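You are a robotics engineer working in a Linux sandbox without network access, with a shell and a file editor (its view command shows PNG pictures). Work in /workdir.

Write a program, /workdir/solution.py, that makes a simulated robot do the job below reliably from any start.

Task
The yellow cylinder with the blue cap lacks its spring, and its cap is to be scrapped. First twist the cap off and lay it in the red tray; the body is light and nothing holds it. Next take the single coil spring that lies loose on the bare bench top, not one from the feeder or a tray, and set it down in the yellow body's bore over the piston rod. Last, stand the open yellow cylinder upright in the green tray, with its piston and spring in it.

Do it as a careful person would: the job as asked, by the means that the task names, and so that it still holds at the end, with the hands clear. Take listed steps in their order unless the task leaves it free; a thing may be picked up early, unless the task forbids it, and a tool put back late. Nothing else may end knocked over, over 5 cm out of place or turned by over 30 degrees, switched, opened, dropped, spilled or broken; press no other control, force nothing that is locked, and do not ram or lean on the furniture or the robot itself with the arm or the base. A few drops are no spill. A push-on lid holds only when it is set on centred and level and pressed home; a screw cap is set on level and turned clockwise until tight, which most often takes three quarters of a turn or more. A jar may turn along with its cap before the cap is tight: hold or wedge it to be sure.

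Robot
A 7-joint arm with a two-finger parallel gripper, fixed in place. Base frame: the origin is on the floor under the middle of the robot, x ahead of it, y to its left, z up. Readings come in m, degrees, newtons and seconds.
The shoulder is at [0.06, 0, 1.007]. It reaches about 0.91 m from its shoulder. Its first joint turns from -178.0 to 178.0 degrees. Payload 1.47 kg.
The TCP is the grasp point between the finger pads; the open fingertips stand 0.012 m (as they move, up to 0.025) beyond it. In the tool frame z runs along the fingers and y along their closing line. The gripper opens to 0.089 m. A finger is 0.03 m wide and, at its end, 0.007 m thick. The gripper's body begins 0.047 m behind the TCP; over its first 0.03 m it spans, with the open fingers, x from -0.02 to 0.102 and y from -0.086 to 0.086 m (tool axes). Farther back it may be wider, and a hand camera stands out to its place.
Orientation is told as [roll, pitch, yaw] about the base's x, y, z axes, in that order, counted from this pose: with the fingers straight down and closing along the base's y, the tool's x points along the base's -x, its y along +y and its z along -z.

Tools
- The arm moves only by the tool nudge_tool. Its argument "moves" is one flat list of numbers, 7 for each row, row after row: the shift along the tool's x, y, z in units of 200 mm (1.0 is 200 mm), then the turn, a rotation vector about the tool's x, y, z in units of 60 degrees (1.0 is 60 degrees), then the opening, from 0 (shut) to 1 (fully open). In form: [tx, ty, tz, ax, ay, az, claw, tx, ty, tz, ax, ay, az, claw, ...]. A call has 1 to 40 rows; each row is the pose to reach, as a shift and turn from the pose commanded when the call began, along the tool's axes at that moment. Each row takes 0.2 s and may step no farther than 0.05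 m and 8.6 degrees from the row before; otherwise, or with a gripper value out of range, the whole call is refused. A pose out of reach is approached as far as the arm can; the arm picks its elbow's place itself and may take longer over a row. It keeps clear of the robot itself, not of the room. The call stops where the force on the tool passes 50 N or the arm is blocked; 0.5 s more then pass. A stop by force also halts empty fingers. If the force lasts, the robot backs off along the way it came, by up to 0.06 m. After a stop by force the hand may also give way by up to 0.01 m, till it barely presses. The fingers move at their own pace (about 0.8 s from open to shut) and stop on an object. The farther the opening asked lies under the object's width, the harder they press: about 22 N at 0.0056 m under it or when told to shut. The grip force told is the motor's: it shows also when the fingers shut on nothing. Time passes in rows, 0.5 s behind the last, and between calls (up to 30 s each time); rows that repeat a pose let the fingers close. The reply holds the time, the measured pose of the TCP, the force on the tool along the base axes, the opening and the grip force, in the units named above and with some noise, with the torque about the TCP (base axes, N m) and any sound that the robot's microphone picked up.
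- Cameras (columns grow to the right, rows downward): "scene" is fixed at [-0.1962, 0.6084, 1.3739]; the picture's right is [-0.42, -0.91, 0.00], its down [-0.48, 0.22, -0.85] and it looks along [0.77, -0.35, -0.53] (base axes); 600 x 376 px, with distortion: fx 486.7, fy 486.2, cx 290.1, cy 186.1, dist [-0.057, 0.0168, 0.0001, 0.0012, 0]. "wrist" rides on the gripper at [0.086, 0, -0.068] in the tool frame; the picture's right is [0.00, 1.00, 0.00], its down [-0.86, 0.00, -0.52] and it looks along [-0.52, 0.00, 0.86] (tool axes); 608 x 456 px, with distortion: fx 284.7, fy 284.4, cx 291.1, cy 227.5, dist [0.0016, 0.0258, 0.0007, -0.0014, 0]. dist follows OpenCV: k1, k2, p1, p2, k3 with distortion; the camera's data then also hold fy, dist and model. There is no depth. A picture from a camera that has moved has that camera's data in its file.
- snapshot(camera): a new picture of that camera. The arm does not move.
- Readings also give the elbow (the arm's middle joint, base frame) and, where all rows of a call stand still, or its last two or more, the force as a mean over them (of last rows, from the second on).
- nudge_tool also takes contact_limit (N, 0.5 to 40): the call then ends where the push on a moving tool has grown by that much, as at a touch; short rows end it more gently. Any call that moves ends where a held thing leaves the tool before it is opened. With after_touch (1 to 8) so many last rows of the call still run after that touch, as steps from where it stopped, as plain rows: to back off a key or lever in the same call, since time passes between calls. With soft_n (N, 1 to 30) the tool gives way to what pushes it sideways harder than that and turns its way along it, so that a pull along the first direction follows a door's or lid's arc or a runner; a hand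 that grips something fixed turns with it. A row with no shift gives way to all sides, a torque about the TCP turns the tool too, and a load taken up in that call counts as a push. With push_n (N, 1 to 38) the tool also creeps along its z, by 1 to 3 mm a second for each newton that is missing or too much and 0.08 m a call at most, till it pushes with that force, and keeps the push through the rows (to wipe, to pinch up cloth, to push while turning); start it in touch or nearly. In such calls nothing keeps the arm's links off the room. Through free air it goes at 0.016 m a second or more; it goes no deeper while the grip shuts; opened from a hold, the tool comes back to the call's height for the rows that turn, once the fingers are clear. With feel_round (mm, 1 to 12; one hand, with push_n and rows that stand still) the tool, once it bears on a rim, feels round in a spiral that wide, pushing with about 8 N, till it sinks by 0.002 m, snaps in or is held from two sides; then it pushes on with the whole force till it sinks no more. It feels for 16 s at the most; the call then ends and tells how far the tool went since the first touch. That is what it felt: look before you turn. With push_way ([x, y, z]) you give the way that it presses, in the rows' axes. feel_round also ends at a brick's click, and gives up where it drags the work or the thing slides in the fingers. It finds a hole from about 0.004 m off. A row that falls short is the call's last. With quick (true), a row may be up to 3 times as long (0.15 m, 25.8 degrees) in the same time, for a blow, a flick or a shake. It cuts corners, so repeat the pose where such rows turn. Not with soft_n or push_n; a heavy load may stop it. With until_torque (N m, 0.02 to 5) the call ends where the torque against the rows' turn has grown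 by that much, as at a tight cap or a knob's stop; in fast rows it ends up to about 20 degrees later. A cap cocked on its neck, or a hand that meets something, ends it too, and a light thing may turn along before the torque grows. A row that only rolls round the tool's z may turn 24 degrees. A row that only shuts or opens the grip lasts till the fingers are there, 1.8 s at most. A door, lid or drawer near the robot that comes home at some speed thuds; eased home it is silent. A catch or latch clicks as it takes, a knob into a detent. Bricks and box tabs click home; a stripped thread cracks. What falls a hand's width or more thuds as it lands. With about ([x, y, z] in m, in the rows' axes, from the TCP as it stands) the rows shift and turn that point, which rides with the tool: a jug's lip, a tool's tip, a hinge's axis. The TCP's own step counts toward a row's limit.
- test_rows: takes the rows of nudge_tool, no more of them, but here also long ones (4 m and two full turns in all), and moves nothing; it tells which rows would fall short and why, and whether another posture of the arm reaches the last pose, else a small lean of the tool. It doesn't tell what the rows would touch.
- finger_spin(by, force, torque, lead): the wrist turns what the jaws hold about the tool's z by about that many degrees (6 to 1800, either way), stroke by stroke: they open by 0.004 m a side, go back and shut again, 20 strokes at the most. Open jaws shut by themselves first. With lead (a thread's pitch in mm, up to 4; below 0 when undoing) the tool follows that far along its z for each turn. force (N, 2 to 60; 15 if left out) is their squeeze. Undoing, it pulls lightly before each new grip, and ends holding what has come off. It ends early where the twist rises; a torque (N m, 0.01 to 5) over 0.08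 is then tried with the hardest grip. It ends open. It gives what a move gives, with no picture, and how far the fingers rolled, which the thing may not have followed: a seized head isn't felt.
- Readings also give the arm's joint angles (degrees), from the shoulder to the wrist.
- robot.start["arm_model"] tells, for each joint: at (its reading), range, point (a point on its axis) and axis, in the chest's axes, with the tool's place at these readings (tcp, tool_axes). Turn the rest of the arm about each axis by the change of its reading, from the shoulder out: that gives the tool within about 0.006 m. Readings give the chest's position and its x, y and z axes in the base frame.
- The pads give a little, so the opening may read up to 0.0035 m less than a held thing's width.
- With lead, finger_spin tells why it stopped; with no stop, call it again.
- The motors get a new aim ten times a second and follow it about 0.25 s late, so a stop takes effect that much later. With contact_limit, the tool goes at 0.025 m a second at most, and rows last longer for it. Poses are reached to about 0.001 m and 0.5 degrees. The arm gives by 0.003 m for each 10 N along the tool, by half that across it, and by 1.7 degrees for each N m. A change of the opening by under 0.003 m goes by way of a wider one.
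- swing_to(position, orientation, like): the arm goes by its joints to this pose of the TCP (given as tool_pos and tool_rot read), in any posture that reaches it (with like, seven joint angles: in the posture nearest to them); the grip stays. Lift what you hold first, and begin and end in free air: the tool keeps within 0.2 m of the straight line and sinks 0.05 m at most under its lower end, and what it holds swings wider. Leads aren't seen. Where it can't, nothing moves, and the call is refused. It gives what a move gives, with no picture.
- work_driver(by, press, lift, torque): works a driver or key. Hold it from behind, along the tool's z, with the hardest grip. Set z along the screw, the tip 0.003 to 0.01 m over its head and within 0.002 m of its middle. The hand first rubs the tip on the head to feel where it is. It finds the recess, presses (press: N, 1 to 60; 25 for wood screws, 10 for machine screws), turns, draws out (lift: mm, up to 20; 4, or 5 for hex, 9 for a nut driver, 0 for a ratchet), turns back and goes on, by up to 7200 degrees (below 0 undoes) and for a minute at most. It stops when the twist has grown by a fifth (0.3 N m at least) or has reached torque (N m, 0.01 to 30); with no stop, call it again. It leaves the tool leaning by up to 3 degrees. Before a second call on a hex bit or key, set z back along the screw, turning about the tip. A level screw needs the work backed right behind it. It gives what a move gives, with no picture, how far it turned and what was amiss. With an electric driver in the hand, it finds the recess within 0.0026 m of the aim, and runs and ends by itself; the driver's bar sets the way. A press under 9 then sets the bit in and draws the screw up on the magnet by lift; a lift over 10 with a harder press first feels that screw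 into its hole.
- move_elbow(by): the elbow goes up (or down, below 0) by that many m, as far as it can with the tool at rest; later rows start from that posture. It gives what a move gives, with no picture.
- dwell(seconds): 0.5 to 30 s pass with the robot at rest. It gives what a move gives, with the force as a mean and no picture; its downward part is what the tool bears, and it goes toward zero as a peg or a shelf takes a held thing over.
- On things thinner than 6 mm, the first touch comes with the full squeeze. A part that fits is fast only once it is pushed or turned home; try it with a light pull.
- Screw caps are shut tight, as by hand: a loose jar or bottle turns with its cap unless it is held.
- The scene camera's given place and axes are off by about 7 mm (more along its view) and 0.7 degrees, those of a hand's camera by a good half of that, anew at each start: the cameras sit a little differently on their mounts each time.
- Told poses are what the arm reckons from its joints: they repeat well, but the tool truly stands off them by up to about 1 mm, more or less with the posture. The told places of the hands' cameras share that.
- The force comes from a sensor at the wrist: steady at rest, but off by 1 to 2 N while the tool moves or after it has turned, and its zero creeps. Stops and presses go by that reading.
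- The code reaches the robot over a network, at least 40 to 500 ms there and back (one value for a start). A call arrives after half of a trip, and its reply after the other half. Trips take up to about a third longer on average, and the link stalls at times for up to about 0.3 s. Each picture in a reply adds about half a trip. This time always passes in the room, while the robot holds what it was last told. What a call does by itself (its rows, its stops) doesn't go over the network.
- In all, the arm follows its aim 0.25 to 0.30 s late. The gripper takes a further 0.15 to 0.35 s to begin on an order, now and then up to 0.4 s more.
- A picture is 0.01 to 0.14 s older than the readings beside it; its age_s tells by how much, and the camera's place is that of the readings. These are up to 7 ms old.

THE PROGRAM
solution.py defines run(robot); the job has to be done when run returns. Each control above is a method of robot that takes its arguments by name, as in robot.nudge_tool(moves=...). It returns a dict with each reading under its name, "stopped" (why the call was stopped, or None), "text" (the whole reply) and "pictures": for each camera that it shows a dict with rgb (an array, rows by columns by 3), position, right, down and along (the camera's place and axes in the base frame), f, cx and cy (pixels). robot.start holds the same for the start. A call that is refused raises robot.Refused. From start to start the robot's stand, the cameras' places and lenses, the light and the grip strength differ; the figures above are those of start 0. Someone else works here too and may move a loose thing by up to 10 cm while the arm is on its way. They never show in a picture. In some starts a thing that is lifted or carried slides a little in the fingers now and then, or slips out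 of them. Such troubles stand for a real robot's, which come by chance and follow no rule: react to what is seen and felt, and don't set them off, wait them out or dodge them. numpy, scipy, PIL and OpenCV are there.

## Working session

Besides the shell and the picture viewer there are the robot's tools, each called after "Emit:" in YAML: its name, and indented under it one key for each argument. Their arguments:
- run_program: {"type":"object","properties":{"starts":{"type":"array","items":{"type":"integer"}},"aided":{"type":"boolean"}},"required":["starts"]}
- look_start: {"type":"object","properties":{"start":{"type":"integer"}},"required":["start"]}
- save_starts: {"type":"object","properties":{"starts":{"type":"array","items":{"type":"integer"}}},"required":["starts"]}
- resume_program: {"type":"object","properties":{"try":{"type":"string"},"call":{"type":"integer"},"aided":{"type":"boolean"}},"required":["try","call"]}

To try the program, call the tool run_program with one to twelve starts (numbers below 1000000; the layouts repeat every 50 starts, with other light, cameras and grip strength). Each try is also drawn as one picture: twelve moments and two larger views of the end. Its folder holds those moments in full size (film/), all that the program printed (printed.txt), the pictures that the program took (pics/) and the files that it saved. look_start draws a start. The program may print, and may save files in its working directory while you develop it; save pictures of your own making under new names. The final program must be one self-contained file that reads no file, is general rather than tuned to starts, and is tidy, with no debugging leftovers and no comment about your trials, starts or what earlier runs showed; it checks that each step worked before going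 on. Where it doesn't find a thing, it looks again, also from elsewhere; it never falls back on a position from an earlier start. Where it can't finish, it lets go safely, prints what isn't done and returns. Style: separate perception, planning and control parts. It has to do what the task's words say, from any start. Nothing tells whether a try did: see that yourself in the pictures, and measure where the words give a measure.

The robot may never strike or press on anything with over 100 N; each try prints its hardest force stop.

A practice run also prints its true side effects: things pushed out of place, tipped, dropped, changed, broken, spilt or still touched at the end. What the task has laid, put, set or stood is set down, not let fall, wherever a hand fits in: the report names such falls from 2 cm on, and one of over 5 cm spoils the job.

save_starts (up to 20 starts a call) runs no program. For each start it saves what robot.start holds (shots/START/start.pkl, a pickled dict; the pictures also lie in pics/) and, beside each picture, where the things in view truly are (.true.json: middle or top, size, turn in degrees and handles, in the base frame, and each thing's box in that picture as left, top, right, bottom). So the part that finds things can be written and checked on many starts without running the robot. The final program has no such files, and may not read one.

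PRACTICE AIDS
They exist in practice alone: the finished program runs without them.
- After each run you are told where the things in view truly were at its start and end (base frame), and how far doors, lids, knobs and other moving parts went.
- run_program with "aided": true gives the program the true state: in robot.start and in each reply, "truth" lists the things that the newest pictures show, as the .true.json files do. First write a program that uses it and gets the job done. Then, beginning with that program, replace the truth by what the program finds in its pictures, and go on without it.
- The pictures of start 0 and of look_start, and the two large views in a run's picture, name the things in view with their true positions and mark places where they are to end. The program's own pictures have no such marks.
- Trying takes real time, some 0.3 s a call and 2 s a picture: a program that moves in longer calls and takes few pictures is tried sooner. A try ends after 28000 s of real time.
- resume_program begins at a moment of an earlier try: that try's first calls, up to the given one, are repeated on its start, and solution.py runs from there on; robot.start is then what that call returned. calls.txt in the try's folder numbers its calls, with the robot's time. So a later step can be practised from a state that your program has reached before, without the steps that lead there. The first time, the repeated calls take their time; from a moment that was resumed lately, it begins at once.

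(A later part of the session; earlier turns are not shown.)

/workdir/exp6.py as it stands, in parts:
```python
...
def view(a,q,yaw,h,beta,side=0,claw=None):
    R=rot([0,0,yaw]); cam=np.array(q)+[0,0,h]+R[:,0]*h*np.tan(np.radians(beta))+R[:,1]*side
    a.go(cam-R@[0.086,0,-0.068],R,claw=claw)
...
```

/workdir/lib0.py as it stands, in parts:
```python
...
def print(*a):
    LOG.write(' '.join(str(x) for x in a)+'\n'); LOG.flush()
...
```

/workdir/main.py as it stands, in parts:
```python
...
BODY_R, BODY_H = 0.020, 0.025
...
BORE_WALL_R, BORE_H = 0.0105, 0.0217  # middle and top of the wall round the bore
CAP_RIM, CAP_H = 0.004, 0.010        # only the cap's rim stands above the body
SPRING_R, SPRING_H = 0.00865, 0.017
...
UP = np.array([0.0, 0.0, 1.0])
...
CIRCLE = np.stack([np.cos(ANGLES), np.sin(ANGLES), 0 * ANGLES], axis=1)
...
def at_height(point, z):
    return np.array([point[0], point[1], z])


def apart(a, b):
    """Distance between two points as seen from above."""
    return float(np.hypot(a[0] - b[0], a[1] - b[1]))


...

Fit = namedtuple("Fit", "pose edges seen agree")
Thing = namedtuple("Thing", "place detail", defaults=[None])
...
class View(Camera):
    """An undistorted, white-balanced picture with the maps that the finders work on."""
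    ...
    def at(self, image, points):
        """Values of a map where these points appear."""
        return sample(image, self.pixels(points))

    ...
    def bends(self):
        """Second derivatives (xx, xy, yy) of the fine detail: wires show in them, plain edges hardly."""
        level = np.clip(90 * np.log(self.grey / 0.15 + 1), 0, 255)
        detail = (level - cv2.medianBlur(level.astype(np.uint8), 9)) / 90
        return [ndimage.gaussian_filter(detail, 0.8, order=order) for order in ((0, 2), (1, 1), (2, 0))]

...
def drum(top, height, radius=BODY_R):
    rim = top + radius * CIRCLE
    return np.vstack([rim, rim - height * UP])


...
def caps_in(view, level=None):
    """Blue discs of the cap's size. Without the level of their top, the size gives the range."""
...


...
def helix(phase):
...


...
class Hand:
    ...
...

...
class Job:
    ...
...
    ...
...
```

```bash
        if level is None:
            top = view.place + view.rays(middle) * view.focal[0] * BODY_R / (radius + 0.5)
            fit = fit_outline(view, "blue", lambda p: drum(p, CAP_RIM), top, reaches=(8, 4, 2))
        else:
            top = view.on_level(middle, level)
            fit = fit_outline(view, "blue", lambda p: drum(at_height(p, level), CAP_RIM), top[:2])
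        if fit and fit.seen > 0.5 and fit.agree > 0.45:
            yield Thing(fit.pose if level is None else at_height(fit.pose, level), fit)


def find_capped_cylinder(view):
    """The cap that has a yellow body under it and no coloured clutter round it."""
    best, best_score = None, 0.3
    for cap in caps_in(view):
        whole = drum(cap.place, CAP_RIM + BODY_H)
        side = region(view, whole) & ~region(view, drum(cap.place, CAP_RIM), 1) & ~view.dark
        around = region(view, whole, 6) & ~region(view, whole, 3)
        if cap.detail.agree > 0.7 and side.sum() >= 25:
            score = view.masks["yellow"][side].mean() - view.coloured[around].mean()
            if score > best_score:
                best, best_score = cap, score
    return best


def fit_mount(sightings, top, level_known):
    """Solve for the wrist camera's mount and the cap's top from views of the cap at rest.

    Sightings are pairs of a picture and the cap's border pixels in it. Also gives the misfit of
    the worst view, in pixels.
    """
    spread = np.array([0.004] * 3 + [0.007] * 3 + [1, 1, 1e-5 if level_known else 1, 0.0003])

    def misses(x):
        shape = drum(top + x[6:9], CAP_RIM, BODY_R + x[9])
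        return [off_outline(Camera(picture, x[:6]), shape, edges) for picture, edges in sightings]

    x = 1e-3 * optimize.least_squares(
        lambda y: np.concatenate(misses(1e-3 * y) + [3e-3 * y / spread]), np.zeros(10), ftol=1e-6).x
    return x[:6], top + x[6:9], max(np.sqrt(np.mean(miss ** 2)) for miss in misses(x))


# The trays. Their place is the middle of their foot.

def trays_in(view, colour, bench):
    for blob in blobs(view, colour, 600):
        ground = view.on_level(cv2.convexHull(blob)[:, 0], bench + 0.7 * TRAY_H)[:, :2]
        (x, y), size, angle = cv2.minAreaRect(ground.astype(np.float32))
        if min(size) < 0.04 or max(size) > 0.25:
            continue
        fit = fit_outline(view, colour, lambda p: tray_corners(p, bench), [x, y, np.radians(angle), *size],
                          unit=np.array([0.001, 0.001, 0.01, 0.001, 0.001]))
        if fit and fit.agree > 0.6:
            within = region(view, tray_corners(fit.pose, bench)) & view.inside & ~view.dark
            if view.any_of((colour,) + HIDDEN_BY[colour])[within].mean() > 0.9:
                yield Thing(at_height(fit.pose, bench), fit.pose)


def tray_holds(tray, place):
    """Whether a part at this place lies inside the tray's walls."""
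    yaw, length, width = tray.detail[2:]
    x, y, _ = np.abs((place - tray.place) @ turn(yaw * UP))
    return x < length / 2 - 0.8 * BODY_R and y < width / 2 - 0.8 * BODY_R


# The open body. Its place is the middle of its foot.

def fit_body(view, foot, span):
    """Match the two bright rings on top of the upright, open body within span of foot."""
    def score(shifts):
        feet = foot + np.pad(shifts, ((0, 0), (0, 1)))[:, None]
        total = 0
        for radius, height in ((RIM_R, BODY_H), (BORE_WALL_R, BORE_H)):
            inner, crest, outer = (np.maximum(0, view.at(view.chroma["yellow"], feet + height * UP + r * CIRCLE))
                                   for r in (radius - 0.0022, radius, radius + 0.0022))
            total += (crest - np.maximum(inner, outer)).mean(1) / (np.percentile(crest, 80, axis=1) + 0.25)
        return total / 2

    shift, match = best_on_grid(score, span, 0.001, rounds=4)
    return Thing(foot + [*shift, 0], match) if match > 0.12 else None


def bodies_in(view, bench):
    for blob in blobs(view, "yellow", 200):
        middle = view.on_level(cv2.minEnclosingCircle(blob)[0], bench + 0.7 * BODY_H)
        in_tray = view.at(view.any_of(("red", "green")), middle + 1.6 * BODY_R * CIRCLE).mean() > 0.5
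        body = fit_body(view, at_height(middle, bench + TRAY_FLOOR * in_tray), 0.012)
        if body:
            yield body


def body_stands_at(view, foot):
    """Whether yellow reaches down to the bench on the side of foot that faces the camera."""
    facing = CIRCLE[np.argsort(CIRCLE @ (foot - view.place))[:7]]
    return view.at(view.masks["yellow"], foot + BODY_R * facing + 0.005 * UP).mean() > 0.5


def body_sag(view, foot):
    """How far a held body hangs below where its foot should be; None where it isn't seen."""
    fit = fit_outline(view, "yellow", lambda p: drum(foot + (BODY_H - p[0]) * UP, BODY_H), [0.0],
                      reaches=(24, 10, 4))
    return fit.pose[0] if fit and fit.agree > 0.4 else None


def spring_is_seated(view, foot):
    """Whether pale wire runs all round the inside of the bore, and none lies over its wall."""
    pale = view.rgb.min(2)
    wall = foot + BORE_H * UP + BORE_WALL_R * CIRCLE
    light = np.median(view.at(view.rgb.max(2), wall))
    coil = view.at(pale, foot + SEATED_TOP * UP + WIRE_R * CIRCLE).reshape(8, -1).mean(1)
    return np.sort(coil)[1] > 0.2 * light


# The spring. Its place is its middle.

def helix(phase):
    """The spring's wire, about its middle: five turns, of which the first and last lie flat."""
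    turns = np.linspace(0, 5, 141)
    angle = 2 * np.pi * turns + phase
    z = np.interp(turns, [0, 0.75, 4.25, 5], [-0.0081, -0.0078, 0.0078, 0.0081])
    return np.stack([WIRE_R * np.cos(angle), WIRE_R * np.sin(angle), z], axis=-1)


def wire_match(view, wires, glint):
    """How well thin lines in the picture follow each wire; bright ones count glint times as much."""
    pixels = view.pixels(wires)
    way = np.gradient(pixels, axis=-2)
    dx, dy = np.moveaxis(way / (np.linalg.norm(way, axis=-1, keepdims=True) + 1e-9), -1, 0)
    xx, xy, yy = (sample(bend, pixels) for bend in view.bends)
    along = xx * dx * dx + 2 * xy * dx * dy + yy * dy * dy
    across = xx + yy - along
    return (np.sqrt(np.abs(across)) * np.where(across > 0, 1, glint) - np.sqrt(np.abs(along))).mean(-1)


def fit_spring(view, middle, span, axes=np.eye(3), glint=0.8):
    """Match the wire of a spring with these axes, shifted on the level by up to span."""
    fits = []
    for phase in ANGLES[::4]:
        wire = middle + helix(phase) @ axes.T
        fits.append(best_on_grid(
            lambda shifts: wire_match(view, wire + np.pad(shifts, ((0, 0), (0, 1)))[:, None], glint),
            span, 0.0006, rounds=3))
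    shift, match = max(fits, key=lambda fit: fit[1])
    return Thing(middle + [*shift, 0], match)


def wiry_spots(view, bench):
    """Patches of fine detail that have the spring's size and bare bench round them."""
    level = bench + SPRING_H / 2
    radius = view.focal[0] * SPRING_R / (view.place[2] - level)
    patchy = cv2.GaussianBlur(np.minimum(view.texture, 3) * view.plain, (0, 0), 0.6 * radius)
    peaks = (patchy == ndimage.maximum_filter(patchy, int(2 * radius) + 1)) & (patchy > 1.4)
    harmless = view.bare | ndimage.binary_dilation(view.coloured, iterations=4)
    for middle in view.on_level(np.argwhere(peaks)[:, ::-1], level):
        within = middle + np.vstack([r * SPRING_R * CIRCLE for r in (0.6, 0.9)])
        around = middle + np.vstack([r * SPRING_R * CIRCLE for r in (2.2, 2.7, 3.2)])
        if (view.at(view.plain & ~view.bare, within).mean() > 0.6
                and view.at(view.bare, around).mean() > 0.4 and view.at(harmless, around).mean() > 0.65):
            yield Thing(middle)


def springs_in(view, bench, guess, reach):
    """Springs on the bare bench top, the nearest to guess first."""
    spots = [spot.place for spot in wiry_spots(view, bench) if apart(spot.place, guess) < reach]
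    for spot in sorted(spots, key=lambda place: apart(place, guess))[:4]:
        spring = fit_spring(view, spot, 0.005)
        if spring.detail * np.linalg.norm(spot - view.place) > 0.011:
            yield spring


def clutter(view, points, own_shape):
    """Share of these points on the bench that are taken by anything but the given shape."""
    return 1 - view.at(view.bare | region(view, own_shape, 7), points).mean()


# ---------------------------------------------------------------------------------------------
# Control
# ---------------------------------------------------------------------------------------------

FINGERS_DOWN = np.diag([-1.0, 1.0, -1.0])


def upright_tool(yaw):
    """Tool axes with the fingers straight down, turned by yaw degrees."""
    return turn(np.radians(yaw) * UP) @ FINGERS_DOWN


class Hand:
    """The arm with its gripper and cameras. Every move starts from the measured pose."""

    def __init__(self, robot):
        self.robot = robot
        self.reading = robot.start
        self.opening = min(self.width, FULL_OPENING)
        self.load = None                 # width of what is held
        self.mount = np.zeros(6)
        self.shoulder = np.array(robot.start["chest position"]) + robot.start["arm_model"]["point"][0]

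    @property
    def place(self):
        return np.array(self.reading["tool_pos"])

    @property
    def axes(self):
        return Rotation.from_euler("xyz", self.reading["tool_rot"], degrees=True).as_matrix() @ FINGERS_DOWN

    @property
    def width(self):
        return self.reading["width"]

    def bearing(self, point):
        """Direction from the shoulder to the point, in degrees."""
        x, y, _ = point - self.shoulder
        return float(np.degrees(np.arctan2(y, x)))

    def picture(self, camera="wrist"):
        picture = self.robot.snapshot(camera=camera)["pictures"][camera]
        return View(picture, self.mount if camera == "wrist" else np.zeros(6))

    def nudge(self, shift=NOTHING, spin=NOTHING, step=0.04, swing=8.0, hold=0, **options):
        """One call: a shift and a turn (rotation vector, degrees) along the base axes.

        Tells whether the call was stopped; raises Setback where the load has been lost.
        """
        shift, spin = self.axes.T @ shift, self.axes.T @ spin
        count = max(1, int(np.ceil(max(np.linalg.norm(shift) / step, np.linalg.norm(spin) / swing))))
        count = min(count, 40 - hold)
        shares = [row / count for row in range(1, count + 1)] + [1.0] * hold
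        claw = self.opening / FULL_OPENING
        moves = [float(value) for share in shares for value in (*shift * share / 0.2, *spin * share / 60, claw)]
        self.reading = self.robot.nudge_tool(moves=moves, **options)
        stopped = self.reading["stopped"] or ""
        left = "left the tool" in stopped
        if self.load is not None and (left or self.width < self.load - 0.004):
            self.load = None
            raise Setback("the part slipped out of the fingers")
        return bool(stopped) and not left

    def go(self, place, axes, within=0.003, step=0.04, swing=8.0):
        """Move through free air, and correct till the measured pose is close; tells whether it is."""
        for _ in range(6):
            shift = place - self.place
            spin = Rotation.from_matrix(axes @ self.axes.T).as_rotvec(degrees=True)
            if np.linalg.norm(shift) < within and np.linalg.norm(spin) < 1.0:
                return True
            if self.nudge(shift, spin, step, swing):
                raise Setback("the arm was stopped on its way: " + self.reading["stopped"])
        return np.linalg.norm(place - self.place) < within + 0.001

    def rise_to(self, z, step=0.01):
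        if self.place[2] < z - 0.002:
            self.go(at_height(self.place, z), self.axes, within=0.002, step=step)

    def feel_down(self, z, force=2.0, step=0.003):
        """Go straight down to z or till something is touched; tells whether something was."""
        return self.nudge((z - self.place[2]) * UP, step=step, contact_limit=force)

    def set_opening(self, opening):
        if opening != self.opening:
            self.opening = opening
            self.nudge(hold=2)

    def grip(self, least, most):
        """Squeeze what is between the fingers, which has to be of a width between these."""
        self.set_opening(least - 0.007)
        self.nudge()
        if not least < self.width < most:
            raise Setback(f"the fingers closed to {1000 * self.width:.0f} mm, which is not the part's width")
        self.load = self.width

    def release(self):
        self.load = None
        self.set_opening(min(self.width + 0.011, FULL_OPENING))

    def press_and_turn(self, force, degrees):
        """Bear down on what the fingertips touch, and turn it anticlockwise."""
        self.nudge(hold=4, push_n=force)
        self.nudge(spin=degrees * UP, swing=6.0, push_n=force)

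    def take_plain_posture(self):
        """Where the arm is twisted, swing it to elbow up with room for the wrist to turn."""
        bearing = self.bearing(self.place)
        plain = [bearing, -10.0, 0.0, 110.0, 0.0, 80.0, -135.0]
        if np.abs(np.subtract(self.reading["joint angles"], plain)).max() > 60:
            self.reading = self.robot.swing_to(
                position=self.place.tolist(), orientation=[0.0, 0.0, bearing - 45], like=plain)


# ---------------------------------------------------------------------------------------------
# Planning
# ---------------------------------------------------------------------------------------------

# Heights of the wrist camera over the bench.
FAR, MIDDLE, NEAR = 0.29, 0.225, 0.15
# The tool's yaw is counted from the bearing of the work, so that the wrist stays within its range.
USUAL_YAW = -45
GRIP_YAWS = (-45, -30, -60, -15, -75, -90, -105, -120, -135)
# Views of the cap that fix the camera's mount: yaw, height over the cap, tool's x and y offset.
MOUNT_VIEWS = ((-25, 0.21, -0.03, 0.0), (-100, 0.21, 0.03, -0.05), (-170, 0.21, -0.06, 0.05),
               (-170, 0.135, -0.02, 0.0), (-95, 0.135, -0.06, 0.03), (-25, 0.135, -0.02, 0.0))
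# Places to look for a missing thing from: degrees round the shoulder, metres towards it, yaw.
SEARCH_VIEWS = ((0, 0.0, -45), (-13, 0.02, -45), (13, 0.02, -45), (0, 0.08, -130),
                (-26, 0.04, -90), (26, 0.04, -90))
TWIST, TWIST_FORCE = 130, 25         # degrees and newtons; the cap comes free after a quarter turn
CARRY = 0.040                        # a carried part's foot clears the bench by this much
SPRING_GRIP, BODY_GRIP = 0.0365, 0.028   # height of the TCP over the gripped part's foot
ATTEMPTS = 6


class Job:
    """Does the three steps in order, and looks whether each holds."""

    def __init__(self, robot):
        self.hand = Hand(robot)
        self.bench = None
        self.places = {}                 # where each thing was last seen
        self.cap_level = None            # height of the cap's top, while that is known
        self.sightings = []
        self.cap_loose = False
        self.carried = None              # name of the held part, and the pose it was taken from
        self.steps = (("the cap is not in the red tray", self.cap_is_scrapped, self.scrap_cap),
                      ("the spring is not in the bore", self.spring_is_fitted, self.fit_spring),
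                      ("the cylinder is not in the green tray", self.body_is_delivered, self.deliver_body))
        self.open_points = [point for point, _, _ in self.steps]

    def do(self):
        """Go through the steps till one whole pass finds nothing left to do."""
        self.persist(self.survey)
        for _ in range(4):
            if not any([self.see_through(*step) for step in self.steps]):
                return

    def persist(self, action):
        for _ in range(ATTEMPTS):
            try:
                return action()
            except Setback as setback:
                print(f"Trying again: {setback}.")
                self.back_off()
        raise Unfinished("too many attempts failed")

    def see_through(self, point, holds, act):
        """Repeat a step till it is seen to hold; tells whether anything had to be done."""
        for attempt in range(ATTEMPTS + 1):
            if self.persist(holds):
                self.open_points = [other for other in self.open_points if other != point]
                return attempt > 0
            if point not in self.open_points:
                self.open_points.append(point)
            if attempt < ATTEMPTS:
                try:
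                    act()
                except Setback as setback:
                    print(f"Trying again: {setback}.")
                    self.back_off()
        raise Unfinished("too many attempts failed")

    def back_off(self):
        """Put a held part back where it was taken, let go, and lift the hand clear."""
        hand = self.hand
        if self.carried and hand.load is not None:
            _, place, axes = self.carried
            try:
                if apart(hand.place, place) > 0.003:
                    hand.rise_to(place[2] + CARRY)
                    hand.go(at_height(place, hand.place[2]), axes)
                hand.feel_down(place[2] - 0.002)
            except Setback as setback:
                print(f"While putting it back: {setback}.")
        if self.carried:
            self.places[self.carried[0]] = at_height(hand.place, self.bench)
        self.carried = None
        if hand.reading["grip_force"] > 2:
            hand.release()
        hand.load = None
        if self.bench is not None:
            hand.rise_to(self.bench + NEAR - CAMERA_BACK)

    # Looking

    def tool_for(self, place, yaw=USUAL_YAW):
        return upright_tool(self.hand.bearing(place) + yaw)

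    def look(self, place, height, axes=None):
        """A picture with the TCP over place and the camera at this height over the bench."""
        hand, z = self.hand, self.bench + height - CAMERA_BACK
        hand.rise_to(min(z, self.bench + NEAR - CAMERA_BACK))
        hand.go(at_height(place, z), self.tool_for(place) if axes is None else axes, within=0.005)
        return hand.picture()

    def spot(self, name, view):
        """The named thing in this view, if it is near enough to where it was to be the same one."""
        guess = self.places[name]
        if name == "cap":
            caps = [cap for cap in caps_in(view, self.cap_level) if -0.02 < cap.place[2] - self.bench < 0.06]
            return nearest(caps, guess, 0.25)
        if name == "body":
            return nearest(bodies_in(view, self.bench), guess, 0.17)
        if name == "spring":
            return next(springs_in(view, self.bench, guess, 0.3), None)
        return nearest(trays_in(view, name.split()[0], self.bench), guess, 0.5)

    def search_views(self, guess):
        hand = self.hand
        for index, (degrees, inward, yaw) in enumerate(SEARCH_VIEWS):
            reach = at_height(guess - hand.shoulder, 0)
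            place = hand.shoulder + turn(np.radians(degrees) * UP) @ reach * (1 - inward / np.linalg.norm(reach))
            yield self.look(place, FAR, self.tool_for(place, yaw))
            if index == 0:
                yield hand.picture("scene")

    def search(self, name):
        if self.carried:
            raise Setback(f"the {name} is no longer in view")
        for view in self.search_views(self.places[name]):
            thing = self.spot(name, view)
            if thing:
                return thing
        raise Setback(f"the {name} was not found")

    def locate(self, name, height, axes=None, steady=0.003):
        """Follow a thing till a look from above finds it where it was last seen."""
        for _ in range(8):
            view = self.look(self.places[name], height, axes)
            thing = self.spot(name, view)
            settled = thing and apart(thing.place, self.places[name]) < steady
            self.places[name] = (thing or self.search(name)).place
            if settled:
                return thing, view
        raise Setback(f"the {name} is not seen at rest")

    def freest_tool(self, view, place, own_shape, spots):
        """Tool axes that put these spots (x and y in tool axes) over the barest bench."""
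        def cost(yaw):
            points = at_height(place, self.bench) + spots @ self.tool_for(place, yaw)[:, :2].T
            return round(8 * clutter(view, points, own_shape))
        return self.tool_for(place, min(GRIP_YAWS, key=cost))

    def approach(self, name, radius, height):
        """Hover close over a part with the fingers open and turned to where there is room."""
        self.hand.set_opening(2 * radius + 0.012)
        fingers = np.array([(x, side * (radius + y)) for x in (-0.016, -0.008, 0, 0.008, 0.016)
                            for y in (0.006, 0.012, 0.018, 0.024) for side in (-1, 1)])
        for _ in range(4):
            rough, view = self.locate(name, MIDDLE, steady=0.02)
            shape = drum(at_height(rough.place, self.bench + height), height, radius)
            axes = self.freest_tool(view, rough.place, shape, fingers)
            thing, _ = self.locate(name, NEAR, axes)
            if apart(thing.place, rough.place) < 0.01:
                return thing, axes
        raise Setback(f"the {name} is not seen at rest")

    # Handling

    def take(self, name, place, axes, widths, still_there):
        """Lower the open fingers round a part till the TCP is at place, look once more, and grip."""
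        hand = self.hand
        if not hand.go(at_height(place, hand.place[2]), axes, within=0.001):
            raise Setback(f"the {name} is out of reach")
        if hand.feel_down(place[2] + 0.001, force=3.0, step=0.005):
            raise Setback(f"the fingers met something on their way down to the {name}")
        hand.go(place, axes, within=0.0008)
        if not still_there(hand.picture()):
            raise Setback(f"the {name} has moved")
        hand.grip(*widths)
        self.carried = name, hand.place, axes

    def set_in_tray(self, tray, over_floor, clearance):
        """Carry the held part to the tray's middle and set it down there.

        over_floor is the TCP's height over the part's foot when it was gripped; clearance() looks
        at the part and gives how much farther down it hangs by now.
        """
        hand, name = self.hand, self.carried[0]
        sag = 0.0
        for _ in range(10):
            goal = at_height(self.places[tray], self.bench + CARRY + over_floor + sag)
            way = goal - hand.place
            hand.rise_to(goal[2])
            if apart(goal, hand.place) > 0.14:
                goal = goal - 0.11 * way / np.linalg.norm(way)
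            hand.go(goal, self.tool_for(goal), step=0.025)
            view = hand.picture()
            sag = clearance(view)
            seen = self.spot(tray, view)
            if seen:
                self.places[tray] = seen.place
                if apart(seen.place, hand.place) < 0.006:
                    break
            elif apart(self.places[tray], hand.place) < 0.006:
                raise Setback(f"the {tray} is no longer in view")
        else:
            raise Setback(f"the {tray} is not seen at rest")
        floor = self.bench + TRAY_FLOOR + over_floor
        if not hand.feel_down(floor - 0.006) or hand.place[2] > floor + sag + 0.012:
            raise Setback(f"the {name} did not come to rest on the floor of the {tray}")
        hand.release()
        self.places[name], self.carried = at_height(hand.place, self.bench), None

    # Getting to know the bench

    def survey(self):
        hand = self.hand
        cap = self.first_sight()
        hand.take_plain_posture()
        self.bench = cap[2] - BODY_H - CAP_RIM
        self.places["cap"] = cap
        hand.go(at_height(cap, max(hand.place[2] - 0.06, cap[2] + 0.2)), self.tool_for(cap), within=0.01)
        seen = nearest(caps_in(hand.picture()), cap, 0.17)
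        if not seen:
            self.bench = None
            raise Setback("the capped cylinder is not where it first seemed to be")
        self.settle_cap(seen.place)
        hand.set_opening(0.018)
        self.fix_mount()
        for name in ("red tray", "green tray", "spring"):
            self.places[name] = self.places["cap"]

    def first_sight(self):
        """Roughly where the capped cylinder's top is, from here or from a sweep round the shoulder."""
        hand = self.hand
        start = hand.place - hand.shoulder
        for degrees in (0, 30, 60, 30, 0, -30, -60):
            place = hand.shoulder + turn(np.radians(degrees) * UP) @ start
            if apart(place, hand.place) > 0.01:
                hand.take_plain_posture()
                hand.go(place, self.tool_for(place), within=0.02)
            for camera in ("wrist", "scene"):
                cap = find_capped_cylinder(hand.picture(camera))
                if cap:
                    return cap.place
        raise Unfinished("no yellow cylinder with a blue cap was found")

    def settle_cap(self, top):
        """Take over a new estimate of the top of the cap while that sits on the body."""
        self.places["cap"], self.bench = top, top[2] - BODY_H - CAP_RIM

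    def fix_mount(self):
        """View the cap from all round to learn how the wrist camera really sits."""
        hand, self.sightings = self.hand, []
        for index in range(4 * len(MOUNT_VIEWS)):
            yaw, height, x, y = MOUNT_VIEWS[index % len(MOUNT_VIEWS)]
            top = self.places["cap"]
            axes = self.tool_for(top, yaw)
            view = self.look(top + axes @ [x, y, 0], height + BODY_H + CAP_RIM, axes)
            cap = self.spot("cap", view)
            if not cap or cap.detail.seen < 0.9:
                self.places["cap"] = at_height((cap or self.search("cap")).place, top[2])
                continue
            self.sightings.append((view.picture, cap.detail.edges))
            mount, top, misfit = fit_mount(self.sightings, top, level_known=False)
            if misfit > 0.9 or np.linalg.norm(mount[:3]) > 0.02:
                self.sightings, mount, top = [], np.zeros(6), cap.place
            hand.mount = mount
            self.settle_cap(top)
            if len(self.sightings) == len(MOUNT_VIEWS):
                self.cap_level = top[2]
                return
        raise Setback("the views of the cap do not agree")

    # Step 1: the cap

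    def cap_is_scrapped(self):
        tray, view = self.locate("red tray", MIDDLE, steady=0.01)
        return self.cap_loose and any(tray_holds(tray, cap.place) and cap.place[2] < self.bench + TRAY_H
                                      for cap in caps_in(view))

    def scrap_cap(self):
        hand = self.hand
        self.touch_cap()
        on_body = self.cap_level > self.bench + BODY_H
        if not self.cap_loose:
            hand.press_and_turn(TWIST_FORCE, TWIST)
            self.cap_loose = True
        hand.rise_to(self.cap_level + FINGERTIP + 0.025, step=0.005)

        cap, axes = self.approach("cap", BODY_R, self.cap_level - self.bench)

        def still_there(view):
            return nearest(caps_in(view, self.cap_level), cap.place, 0.004)

        over_top = FINGERTIP - 0.006
        self.take("cap", cap.place + over_top * UP, axes, (0.032, 0.043), still_there)
        self.cap_level = None
        hand.rise_to(hand.place[2] + 0.012, step=0.003)
        if on_body:
            self.places["body"] = at_height(cap.place, self.bench)
            if not body_stands_at(hand.picture(), self.places["body"]):
                self.cap_loose = False
                raise Setback("the body came up with the cap")
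        self.set_in_tray("red tray", over_top + CAP_H, lambda view: 0.0)

    def touch_cap(self):
        """Stand the nearly shut fingertips on the middle of the cap, which gives its height."""
        hand = self.hand
        hand.set_opening(0.018)
        rough, _ = self.locate("cap", MIDDLE, steady=0.02)
        axes = self.tool_for(rough.place, USUAL_YAW if self.cap_loose else -20 - TWIST)
        top = self.locate("cap", rough.place[2] - self.bench + 0.14, axes)[0].place
        hand.go(top + (FINGERTIP + 0.018) * UP, axes, within=0.001)
        if not nearest(caps_in(hand.picture(), top[2]), top, 0.005):
            raise Setback("the cap has moved")
        if not hand.feel_down(top[2] + FINGERTIP - 0.015, force=3.0, step=0.002):
            raise Setback("the fingertips did not meet the cap")
        self.cap_level = hand.place[2] - FINGERTIP
        if self.sightings:
            top = at_height(top, self.cap_level)
            hand.mount = fit_mount(self.sightings, top, level_known=True)[0]
            self.sightings = []
            self.settle_cap(top)

    # Step 2: the spring

    def spring_is_fitted(self):
        self.locate("body", MIDDLE, steady=0.02)
        axes = self.tool_for(self.places["body"])
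        view = self.look(self.places["body"] - 0.035 * axes[:, 0], NEAR, axes)
        body = self.spot("body", view)
        if not body:
            raise Setback("the body has moved")
        self.places["body"] = body.place
        return spring_is_seated(view, body.place)

    def fit_spring(self):
        hand = self.hand
        body, view = self.locate("body", MIDDLE, steady=0.02)
        behind = np.array([(x, y) for x in (-0.03, -0.04, -0.05, -0.06) for y in (-0.025, -0.012, 0, 0.012, 0.025)])
        fitting = self.freest_tool(view, body.place, drum(body.place + BODY_H * UP, BODY_H), behind)

        spring, axes = self.approach("spring", SPRING_R, SPRING_H)

        def still_there(view):
            again = fit_spring(view, spring.place, 0.005)
            return again.detail > 0.07 and apart(again.place, spring.place) < 0.004

        self.take("spring", at_height(spring.place, self.bench + SPRING_GRIP), axes, (0.015, 0.020), still_there)
        over_foot = hand.place[2] - self.bench
        hand.rise_to(hand.place[2] + 0.008, step=0.004)
        gripped = self.spring_foot(hand.picture(), over_foot)

        for back in (0.002, 0.0035, 0.001, 0.005):
            foot = self.bring_spring(fitting, gripped)
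            if self.ease_spring_in(fitting, foot, back):
                hand.release()
                self.places["spring"], self.carried = self.places["body"], None
                hand.rise_to(hand.place[2] + 0.02, step=0.004)
                return
        raise Setback("the spring would not go into the bore")

    def spring_foot(self, view, over_foot):
        """The middle of the held spring's lower end, in tool axes."""
        hand = self.hand
        middle = hand.place + hand.axes @ [0, 0, over_foot - SPRING_H / 2]
        spring = fit_spring(view, middle, 0.007, glint=0.0)
        if spring.detail < 0.1:
            raise Setback("the spring sits askew in the fingers")
        return np.array([*(hand.axes.T @ (spring.place - hand.place))[:2], over_foot])

    def bring_spring(self, axes, gripped):
        """Hold the spring just beyond the body, so that one picture shows both; gives its foot."""
        hand = self.hand
        for _ in range(5):
            body = self.places["body"]
            z = body[2] + CARRY + gripped[2]
            hand.rise_to(z)
            hand.go(at_height(body - 0.04 * axes[:, 0], z), axes, step=0.025)
            view = hand.picture()
            foot = self.spring_foot(view, gripped[2])
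            if apart(foot, gripped) > 0.002:
                raise Setback("the spring has slid in the fingers")
            self.places["body"] = (self.spot("body", view) or self.search("body")).place
            if apart(body, self.places["body"]) < 0.003:
                return foot
        raise Setback("the body is not seen at rest")

    def ease_spring_in(self, axes, foot, back):
        """Dip the leaning spring's low edge into the bore, draw it to the wall, right it and lower it.

        The spring starts back of the bore's middle by that much. Tells whether it went in.
        """
        hand, body = self.hand, self.places["body"]
        ahead = -axes[:, 0]
        leaning = turn(np.radians(10) * np.cross(UP, ahead)) @ axes
        above = body + 0.031 * UP - back * ahead - leaning @ foot
        hand.go(above + 0.005 * UP, leaning, step=0.02)
        hand.go(above, leaning, within=0.0004)
        seen = fit_body(hand.picture(), body, 0.004)
        if not seen or apart(seen.place, body) > 0.0015:
            return False
        hand.feel_down(hand.place[2] - 0.013, step=0.001)
        hand.nudge(0.003 * ahead + 0.0003 * UP, step=0.0007)
        hand.nudge(0.0015 * ahead - 0.004 * UP, step=0.0007, contact_limit=3.0)
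        hand.nudge((leaning - axes) @ foot, -10 * np.cross(UP, ahead), swing=2.5)
        hand.feel_down(hand.place[2] - 0.010, step=0.001)
        return (hand.place + hand.axes @ foot)[2] < body[2] + BORE_H - 0.004

    # Step 3: the body

    def body_is_delivered(self):
        tray, view = self.locate("green tray", MIDDLE, steady=0.01)
        return any(tray_holds(tray, body.place) for body in bodies_in(view, self.bench))

    def deliver_body(self):
        hand = self.hand
        body, axes = self.approach("body", BODY_R, BODY_H)

        def still_there(view):
            sag = body_sag(view, body.place)
            return sag is not None and abs(sag) < 0.004

        self.take("body", body.place + BODY_GRIP * UP, axes, (0.037, 0.043), still_there)
        over_foot = hand.place[2] - body.place[2]

        def sag(view):
            hangs = body_sag(view, hand.place - over_foot * UP)
            if hangs is None or hangs > 0.008:
                raise Setback("the body has slid in the fingers")
            return max(hangs, 0.0)

        self.set_in_tray("green tray", over_foot, sag)


def run(robot):
    job = Job(robot)
    reason = "the last check kept failing"
    try:
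        job.do()
    except (Unfinished, Setback, robot.Refused) as error:
        reason = error
        try:
            job.back_off()
        except (Setback, robot.Refused) as second:
            print(f"The hand could not be lifted clear: {second}.")
    if job.open_points:
        print(f"Not done, as {reason}: {'; '.join(job.open_points)}.")
    else:
        print("Done: the cap lies in the red tray, and the cylinder with its spring stands in the green tray.")
E
cat > dev.py <<'E'


# ---- dev logging ----
import functools as _ft, time as _time, traceback as _tb
_LOG=open('log.txt','w')
def _log(*a): _LOG.write(' '.join(str(x) for x in a)+'\n'); _LOG.flush()
np.set_printoptions(precision=4,suppress=True,linewidth=250)
_N=[0]
def _short(r):
    if isinstance(r,Thing): return f"Thing({r.place},{(round(r.detail.seen,2),round(float(r.detail.agree),2)) if isinstance(r.detail,Fit) else np.round(r.detail,3) if r.detail is not None else None})"
    if isinstance(r,tuple): return '('+','.join(_short(x) for x in r)+')'
    if isinstance(r,View): return 'view'
    if isinstance(r,np.ndarray) and r.shape==(3,3): return 'R%s'%np.round(Rotation.from_matrix(r@FINGERS_DOWN).as_euler('xyz',degrees=True))
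    return str(r)
def _wrap(owner,name,show=lambda a:''):
    f=getattr(owner,name) if owner else globals()[name]
    @_ft.wraps(f)
    def g(*a,**k):
        try: r=f(*a,**k)
        except Exception as e: _log('   !!',name,repr(e)[:150]); raise
        _log('   >',name,show(a),_short(r)); return r
    if owner: setattr(owner,name,g)
    else: globals()[name]=g
for _n in ('fit_mount','body_sag','body_stands_at','spring_is_seated','find_capped_cylinder'): _wrap(None,_n)
_wrap(None,'fit_spring',lambda a:'')
_wrap(Job,'spot',lambda a:a[1])
for _n in ('freest_tool','spring_foot','ease_spring_in','cap_is_scrapped','spring_is_fitted','body_is_delivered','scrap_cap','fit_spring','deliver_body','touch_cap','survey'): _wrap(Job,_n)
class _Robot:
    def __init__(s,r): s.r=r; s.start=r.start; s.Refused=r.Refused
    def __getattr__(s,n):
        def g(**k):
            r=getattr(s.r,n)(**k); _N[0]+=1
            if n=='snapshot':
                tr=''
                if 'truth' in r:
                    for nm in ('finished narrow-bore cylinder','cylinder cap','coil spring'):
                        t=[x for x in r['truth'] if x['name']==nm]
                        if t: t=min(t,key=lambda t:np.linalg.norm(t['centre'][:2])); tr+=f" {nm.split()[-1]}{t['centre']}t{t.get('tilt')}"
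                _log(_N[0],'snap',k['camera'],tr)
            else: _log(_N[0],n[:5],'t',r['t'],r['tool_pos'],r['tool_rot'],'F',r['force'],'w',r['width'],'g',r['grip_force'],'J',[round(r['joint angles'][i]) for i in (0,2,6)],{a:b for a,b in k.items() if a!='moves'} or '',(r['stopped'] or '')[:70],r.get('sound',''))
            return r
        return g
_run=run
def run(robot):
    t=_time.process_time()
    try: _run(_Robot(robot))
    except Exception: _log(_tb.format_exc()); raise
    _log('cpu',_time.process_time()-t)
E
cat main.py dev.py > solution.py && python3 -c "import solution" && cat > t10.py <<'E'
import pickle
from main import *
np.set_printoptions(precision=1,suppress=True,linewidth=200)
M=pickle.load(open('mounts.pkl','rb'))
def T(d,name):
    t=[x for x in d['truth'] if x['name']==name]
    return np.array(min(t,key=lambda t:np.linalg.norm(t['centre'][:2]))['centre']) if t else None
B='finished narrow-bore cylinder'
for n in (1,2,4,5,6,7,8,9):
    D=pickle.load(open(f'runs/017_start{n}/data.pkl','rb')); o=[];o2=[]
    for d in D:
        v=View(d['pic'],M[n])
        if d['tag'] in ('over','cal','springfar','spring','springhover','seated','done'):
            c=T(d,'coil spring'); 
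            if c is None: c=np.zeros(3)
            s=[]
            for sp in wiry_spots(v,0.79):
                f=fit_spring(v,sp.place,0.005); e=apart(f.place,c)
                s.append(('' if e<0.004 else f'X{e*1000:.0f}:')+f"{1000*f.detail*np.linalg.norm(sp.place-v.place):.0f}")
            o.append(d['tag'][-4:]+'['+' '.join(s)+']')
        if d['tag'] in ('caplift','capgrip'): o2.append(f"{d['tag']} {body_stands_at(v,at_height(T(d,B),0.79))}")
        if d['tag'] in ('bodylift','overgreen'): 
            s=body_sag(v,d['pos']-0.030*UP); o2.append(f"{d['tag']} {s and round(s*1000,1)} true {(d['pos'][2]-0.030-T(d,B)[2]+0.0125)*1000:.1f}")
        if d['tag'] in ('hover','capgrip'): o2.append(f"{d['tag']} "+str([(round(c.detail.seen,2),round(float(c.detail.agree),2)) for c in caps_in(v,0.819)]))
        if d['tag'] in ('capdone',): o2.append(f"{d['tag']} "+str([(c.place-T(d,'cylinder cap')-[0,0,.005])*1000 for c in caps_in(v)]))
    print(n,' '.join(o)); print('    ',' | '.join(o2))
E
python3 t10.py
```

```text
1 over[X5:25 X187:3 X130:4 X180:0 X312:2] cal[30 X305:2 X341:1] cal[22] cal[26 X135:5 X130:5] cal[X170:6 X254:13] cal[18 X137:0 X141:2 X201:3] cal[24 X132:6] gfar[22 X144:9 X137:7 X127:7] ring[21 X122:6] over[24 X123:5] ated[] done[X224:5]
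     hover [(0.8, 0.78)] | capgrip True | capgrip [(0.72, 0.94)] | caplift True | capdone [array([ 4.1, -0.4, -4.5])] | bodylift 0.2 true 0.8 | overgreen None true -0.1
2 over[27 X136:4 X185:5 X124:12 X247:4 X414:12] cal[29 X339:15 X442:16] cal[19] cal[26 X137:6] cal[X250:16] cal[25 X141:2] cal[21] gfar[23 X142:9 X136:9 X124:7] ring[26] over[23 X123:6] ated[] done[X224:7 X314:10]
     hover [(0.78, 0.67)] | capgrip True | capgrip [(0.73, 0.91)] | caplift True | capdone [array([ 3.8,  0.3, -5. ])] | bodylift -0.6 true 0.0 | overgreen -0.0 true 0.3
4 over[21 X185:4 X137:4] cal[26 X177:4 X302:1 X322:3] cal[20] cal[23 X133:5] cal[27] cal[20 X136:1 X140:1] cal[18] gfar[19 X126:7] ring[19 X122:6] over[20] ated[] done[X233:2]
     hover [(0.78, 0.67)] | capgrip True | capgrip [(0.74, 0.72)] | caplift True | capdone [array([ 4.1,  0.1, -4.7])] | bodylift 0.3 true -0.5 | overgreen 0.3 true -0.3
5 over[11 X185:4 X122:3 X172:1 X254:2 X325:7 X416:8] cal[15 X347:-0 X342:12 X433:13] cal[14] cal[16] cal[] cal[14 X144:2] cal[13] gfar[15 X298:6 X125:5] ring[14] over[15] ated[] done[]
     hover [(0.77, 0.67)] | capgrip True | capgrip [(0.76, 0.53)] | caplift True | capdone [array([ 2.1,  0.6, -4.7])] | bodylift 0.8 true -0.7 | overgreen 0.5 true -0.4
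6 over[27 X184:3 X132:4 X124:3 X173:1 X311:1] cal[25 X302:3] cal[21] cal[22 X134:5 X122:6] cal[X178:6] cal[20 X138:0 X144:3 X201:3] cal[19] gfar[22 X128:5] ring[21 X126:4] over[19] ated[] done[]
     hover [(0.78, 0.9)] | capgrip True | capgrip [(0.73, 0.83)] | caplift True | capdone [array([ 2.4,  0. , -4.4])] | bodylift 0.6 true -0.2 | overgreen -0.1 true -0.6
7 over[26 X138:3 X188:3 X125:4 X168:2] cal[19 X368:2] cal[19] cal[22 X140:5 X126:5] cal[X164:5] cal[15 X137:1 X141:2] cal[19] gfar[18 X127:5] ring[14 X124:5] over[21 X126:4] ated[] done[]
     hover [(0.78, 0.91)] | capgrip True | capgrip [(0.74, 0.76)] | caplift True | capdone [array([ 3.7, -0.2, -4.6])] | bodylift -0.5 true -1.0 | overgreen -0.5 true -0.3
8 over[23 X139:4 X186:5 X128:3 X169:3] cal[22 X170:4 X299:2 X352:2] cal[16] cal[23 X135:6 X128:5] cal[] cal[19 X138:1 X141:3] cal[17] gfar[20 X143:8 X128:5] ring[22 X121:5] over[20] ated[] done[X224:9 X231:2]
     hover [(0.78, 0.76)] | capgrip True | capgrip [(0.74, 0.81)] | caplift True | capdone [array([ 4.8,  0.1, -4.8])] | bodylift -0.6 true -0.6 | overgreen 11.5 true 12.9
9 over[20 X182:4 X127:4 X307:-1 X168:2 X311:2] cal[22 X300:3 X363:5 X388:3] cal[22] cal[24 X128:4 X171:4] cal[26 X170:4] cal[24 X129:-0 X142:2 X192:3] cal[21] gfar[22 X145:7 X125:9] ring[18 X124:6] over[21 X124:4] ated[] done[]
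     hover [(0.89, 0.71)] | capgrip True | capgrip [(0.72, 0.58)] | caplift True | capdone [array([ 2.9,  0.5, -4.3])] | bodylift -0.2 true -0.3 | overgreen -0.5 true 0.2
```

```bash
cd /workdir && cat > t11.py <<'E'
import pickle
from main import *
np.set_printoptions(precision=2,suppress=True,linewidth=200)
M=pickle.load(open('mounts.pkl','rb'))
def T(d,name):
    t=[x for x in d['truth'] if x['name']==name]
    return np.array(min(t,key=lambda t:np.linalg.norm(t['centre'][:2]))['centre']) if t else None
rows={True:[],False:[]}
for n in (1,2,4,5,6,7,8,9):
    D=pickle.load(open(f'runs/017_start{n}/data.pkl','rb'))
    for d in D:
        if d['tag'] in ('over','cal','springfar','spring','springhover','seated','done','capdone','twisted'):
            v=View(d['pic'],M[n])
            c=T(d,'coil spring')
            if c is None: c=np.zeros(3)
            harmless = v.bare | ndimage.binary_dilation(v.coloured, iterations=4)
            for sp in wiry_spots(v,0.79):
                f=fit_spring(v,sp.place,0.005); e=apart(f.place,c); m=sp.place
                within = m + np.vstack([r * SPRING_R * CIRCLE for r in (0.6, 0.9)])
                around = m + np.vstack([r * SPRING_R * CIRCLE for r in (2.2, 2.7, 3.2)])
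                xx,xy,yy=v.bends; a=v.at(xx-yy,within); b=v.at(2*xy,within); s=v.at(xx+yy,within)
                z=(a+1j*b)*np.sign(s); coh=abs(z.sum())/abs(z).sum()
                en=np.sqrt(np.abs(v.at(xx+yy,f.place+helix(0)))).mean()
                rows[e<0.006].append([v.at(v.plain&~v.bare,within).mean(),v.at(v.bare,around).mean(),v.at(harmless,around).mean(),f.detail,f.detail/en,np.linalg.norm(m-v.place),coh,v.at(v.texture,within).mean(),np.percentile(v.at(v.texture,within),15),n])
for k in rows:
    a=np.array(rows[k]); print(k,len(a)); print(np.percentile(a,[0,5,25,50,75,95,100],axis=0))
a=np.array(rows[False]); print(a[np.argsort(-a[:,2])[:10]]); print(a[np.argsort(-a[:,4])[:10]])
a=np.array(rows[True]); print(a[np.argsort(a[:,4])[:8]])
E
python3 t11.py
```

```text
True 89
[[0.72 0.65 0.65 0.04 0.2  0.14 0.15 2.49 1.74 1.  ]
 [0.9  0.69 0.69 0.06 0.29 0.14 0.2  2.71 2.04 1.  ]
 [1.   0.9  0.9  0.08 0.35 0.18 0.33 3.41 2.68 4.  ]
 [1.   1.   1.   0.09 0.39 0.2  0.4  4.02 3.26 5.  ]
 [1.   1.   1.   0.12 0.47 0.27 0.44 4.38 3.59 7.  ]
 [1.   1.   1.   0.14 0.54 0.33 0.52 4.77 4.09 9.  ]
 [1.   1.   1.   0.18 0.57 0.33 0.6  5.43 4.48 9.  ]]
False 120
[[ 0.6   0.46  0.65 -0.   -0.01  0.21  0.05  1.52  1.07  1.  ]
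 [ 0.63  0.51  0.66  0.    0.02  0.21  0.2   1.63  1.14  1.  ]
 [ 0.71  0.64  0.73  0.01  0.06  0.3   0.43  1.82  1.28  2.  ]
 [ 0.8   0.69  0.82  0.01  0.1   0.36  0.79  2.19  1.41  6.  ]
 [ 0.88  0.78  0.9   0.02  0.17  0.42  0.88  2.34  1.51  8.  ]
 [ 1.    0.92  0.93  0.03  0.21  0.53  0.93  3.24  2.61  9.  ]
 [ 1.    0.95  0.95  0.04  0.23  0.61  0.99  3.75  3.19  9.  ]]
[[ 0.75  0.95  0.95  0.01  0.1   0.34  0.4   1.83  1.45  1.  ]
 [ 0.63  0.6   0.94  0.01  0.08  0.39  0.75  1.66  1.27  5.  ]
 [ 0.63  0.72  0.94  0.01  0.13  0.34  0.79  1.66  1.27  5.  ]
 [ 0.68  0.93  0.93  0.01  0.09  0.34  0.55  1.78  1.44  6.  ]
 [ 0.6   0.93  0.93  0.01  0.06  0.3   0.75  1.86  1.11  5.  ]
 [ 0.67  0.73  0.93  0.    0.01  0.29  0.91  2.39  1.14  6.  ]
 [ 0.68  0.73  0.93 -0.   -0.    0.28  0.9   2.46  1.11  9.  ]
 [ 0.71  0.65  0.93  0.    0.03  0.29  0.9   2.26  1.17  7.  ]
 [ 0.65  0.67  0.93  0.    0.02  0.28  0.94  2.29  1.1   4.  ]
 [ 0.67  0.67  0.93  0.    0.05  0.29  0.89  2.36  1.14  8.  ]]
[[0.65 0.51 0.86 0.03 0.23 0.21 0.79 2.2  1.29 1.  ]
 [0.68 0.55 0.81 0.02 0.23 0.21 0.89 2.21 1.27 8.  ]
 [0.77 0.49 0.84 0.03 0.23 0.21 0.79 2.35 1.38 9.  ]
 [0.63 0.52 0.86 0.03 0.22 0.21 0.82 2.1  1.23 4.  ]
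 [0.83 0.56 0.88 0.03 0.22 0.35 0.87 2.11 1.48 9.  ]
 [0.62 0.51 0.86 0.02 0.22 0.21 0.76 2.05 1.2  7.  ]
 [0.9  0.66 0.66 0.03 0.21 0.35 0.31 2.31 1.7  1.  ]
 [0.74 0.87 0.87 0.02 0.21 0.3  0.81 2.3  1.35 8.  ]
 [0.61 0.56 0.79 0.02 0.21 0.21 0.85 2.13 1.17 6.  ]
 [0.9  0.69 0.69 0.02 0.21 0.36 0.29 2.31 1.65 8.  ]]
[[1.   1.   1.   0.04 0.2  0.32 0.33 2.56 2.25 5.  ]
 [1.   0.69 0.69 0.05 0.24 0.33 0.43 4.01 3.41 7.  ]
 [1.   0.75 0.75 0.05 0.26 0.32 0.6  3.12 2.66 5.  ]
 [1.   1.   1.   0.06 0.28 0.33 0.37 3.82 3.18 4.  ]
 [1.   1.   1.   0.07 0.28 0.27 0.36 3.74 3.26 4.  ]
 [1.   1.   1.   0.06 0.3  0.33 0.31 3.94 3.55 9.  ]
 [1.   0.69 0.69 0.07 0.31 0.33 0.27 4.04 3.58 4.  ]
 [1.   1.   1.   0.07 0.31 0.33 0.21 4.22 3.6  8.  ]]
```

```bash
cd /workdir && python3 - <<'E'
s=open('main.py').read()
def rep(a,b,n=1):
    global s
    assert s.count(a)>=1,a
    s=s.replace(a,b)
rep('''    shift, match = max(fits, key=lambda fit: fit[1])
    return Thing(middle + [*shift, 0], match)
''','''    shift, match = max(fits, key=lambda fit: fit[1])
    middle = middle + [*shift, 0]
    contrast = np.sqrt(np.abs(view.at(view.bends[0] + view.bends[2], middle + helix(0) @ axes.T))).mean()
    return Thing(middle, match / max(contrast, 0.15))
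''')
rep('''    """Match the wire of a spring with these axes, shifted on the level by up to span."""''',
'''    """Match the wire of a spring with these axes, shifted on the level by up to span.

    The detail is the match as a share of the contrast there, which keeps it apart from the blur.
    """''')
rep("if spring.detail * np.linalg.norm(spot - view.place) > 0.011:","if spring.detail > SPRING_MATCH:")
rep('''Fit = namedtuple(''','''SPRING_MATCH = 0.25                  # other fine detail matches a spring's wire less well than this

Fit = namedtuple(''')
rep("again.detail > 0.07 and","again.detail > SPRING_MATCH and")
rep("if spring.detail < 0.1:","if spring.detail < SPRING_MATCH:")
rep("for spot in sorted(spots, key=lambda place: apart(place, guess))[:4]:","for spot in sorted(spots, key=lambda place: apart(place, guess))[:6]:")
a=s.index("def body_stands_at"); b=s.index("def spring_is_seated")
s=s[:a]+'''def body_sag(view, foot):
    """How far below foot the yellow reaches on the side that faces the camera; None without yellow."""
    facing = CIRCLE[np.argsort(CIRCLE @ (foot - view.place))[:7]]
    drops = np.arange(-0.02, 0.03, 0.0005)
    side = foot + BODY_R * facing - drops[:, None, None] * UP
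    yellow = view.at(view.masks["yellow"], side).mean(1) > 0.5
    return drops[yellow].max() if yellow.any() else None


def body_stands_at(view, foot):
    sag = body_sag(view, foot)
    return sag is not None and abs(sag) < 0.006


'''+s[b:]
rep('''
        def still_there(view):
            sag = body_sag(view, body.place)
            return sag is not None and abs(sag) < 0.004

        self.take("body", body.place + BODY_GRIP * UP, axes, (0.037, 0.043), still_there)
''','''        self.take("body", body.place + BODY_GRIP * UP, axes, (0.037, 0.043),
                  lambda view: body_stands_at(view, body.place))
''')
rep("CAP_RIM, CAP_H = 0.004, 0.010        # only the cap's rim stands above the body","CAP_R, CAP_H = 0.0197, 0.010\nCAP_RIM = 0.004                      # the part of the cap that stands above the body")
rep("view.focal[0] * BODY_R / (radius + 0.5)","view.focal[0] * CAP_R / (radius + 0.5)")
rep("lambda p: drum(p, CAP_RIM), top","lambda p: drum(p, CAP_RIM, CAP_R), top")
rep("lambda p: drum(at_height(p, level), CAP_RIM), top[:2]","lambda p: drum(at_height(p, level), CAP_RIM, CAP_R), top[:2]")
rep("CAP_RIM, BODY_R + x[9])","CAP_RIM, CAP_R + x[9])")
open('main.py','w').write(s)
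E
cat > t10.py <<'E'
import pickle
from main import *
np.set_printoptions(precision=1,suppress=True,linewidth=200)
M=pickle.load(open('mounts.pkl','rb'))
def T(d,name):
    t=[x for x in d['truth'] if x['name']==name]
    return np.array(min(t,key=lambda t:np.linalg.norm(t['centre'][:2]))['centre']) if t else None
B='finished narrow-bore cylinder'
for n in (1,2,4,5,6,7,8,9):
    D=pickle.load(open(f'runs/017_start{n}/data.pkl','rb')); o=[];o2=[]
    for d in D:
        v=View(d['pic'],M[n])
        if d['tag'] in ('caplift','capgrip'): o2.append(f"{d['tag'][3:]} {body_sag(v,at_height(T(d,B),0.79))*1000:.1f}")
        if d['tag'] in ('bodylift','overgreen'): 
            s=body_sag(v,d['pos']-0.030*UP); o2.append(f"{d['tag'][4:]} {s and round(s*1000,1)} true {(d['pos'][2]-0.030-T(d,B)[2]+0.0125)*1000:.1f}")
        if d['tag'] in ('hover','capgrip'): o2.append(str([(round(c.detail.seen,2),round(float(c.detail.agree),2)) for c in caps_in(v,0.819)]))
        if d['tag'] in ('capdone',): o2.append(str([(c.place-T(d,'cylinder cap')-[0,0,.005])*1000 for c in caps_in(v)]))
        if d['tag'] in ('springbetween','springlift','springnear'):
            c=T(d,'coil spring'); f=fit_spring(v,c+[0,0,0.0005],0.005,glint=0.8 if 'bet' in d['tag'] else 0); o2.append(f"{d['tag'][6:9]} {f.detail:.2f}")
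    print(n,' | '.join(o2))
E
python3 t10.py; cat main.py dev.py > solution.py
```

```text
1 [(0.79, 0.94)] | grip -3.5 | [(0.77, 0.94)] | lift -3.5 | [array([ 2.8, -0.4, -2.4])] | bet 0.54 | lif 0.64 | nea 0.62 | lift -2.0 true 0.8 | green -3.5 true -0.1
2 [(0.78, 0.9)] | grip -2.5 | [(0.74, 0.93)] | lift -2.5 | [array([ 2.5,  0.4, -2.8])] | bet 0.49 | lif 0.60 | nea 0.66 | lift -3.5 true 0.0 | green -2.0 true 0.3
4 [(0.78, 0.9)] | grip -1.5 | [(0.77, 0.9)] | lift -2.0 | [array([ 2.8,  0.2, -2.6])] | bet 0.49 | lif 0.63 | nea 0.63 | lift -1.0 true -0.5 | green 0.0 true -0.3
5 [(0.78, 0.9)] | grip 0.0 | [(0.77, 0.9)] | lift -1.5 | [array([ 0.8,  0.5, -2.7])] | bet 0.45 | lif 0.63 | nea 0.65 | lift -0.5 true -0.7 | green 0.0 true -0.4
6 [(0.77, 0.91)] | grip -0.5 | [(0.72, 0.91)] | lift -1.0 | [array([ 1.1,  0. , -2.3])] | bet 0.49 | lif 0.28 | nea 0.73 | lift -1.0 true -0.2 | green -1.0 true -0.6
7 [(0.77, 0.94)] | grip -2.0 | [(0.74, 0.96)] | lift -2.0 | [array([ 2.3, -0.2, -2.5])] | bet 0.49 | lif 0.61 | nea 0.60 | lift -3.0 true -1.0 | green -1.5 true -0.3
8 [(0.79, 0.92)] | grip -3.0 | [(0.76, 0.87)] | lift -3.0 | [array([ 3.4,  0.1, -2.7])] | bet 0.44 | lif 0.63 | nea 0.59 | lift -3.0 true -0.6 | green 9.5 true 12.9
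9 [(0.92, 0.99)] | grip -1.5 | [(0.73, 0.95)] | lift -1.5 | [array([ 1.6,  0.5, -2.2])] | bet 0.50 | lif 0.63 | nea 0.70 | lift -3.0 true -0.3 | green -2.0 true 0.2
```

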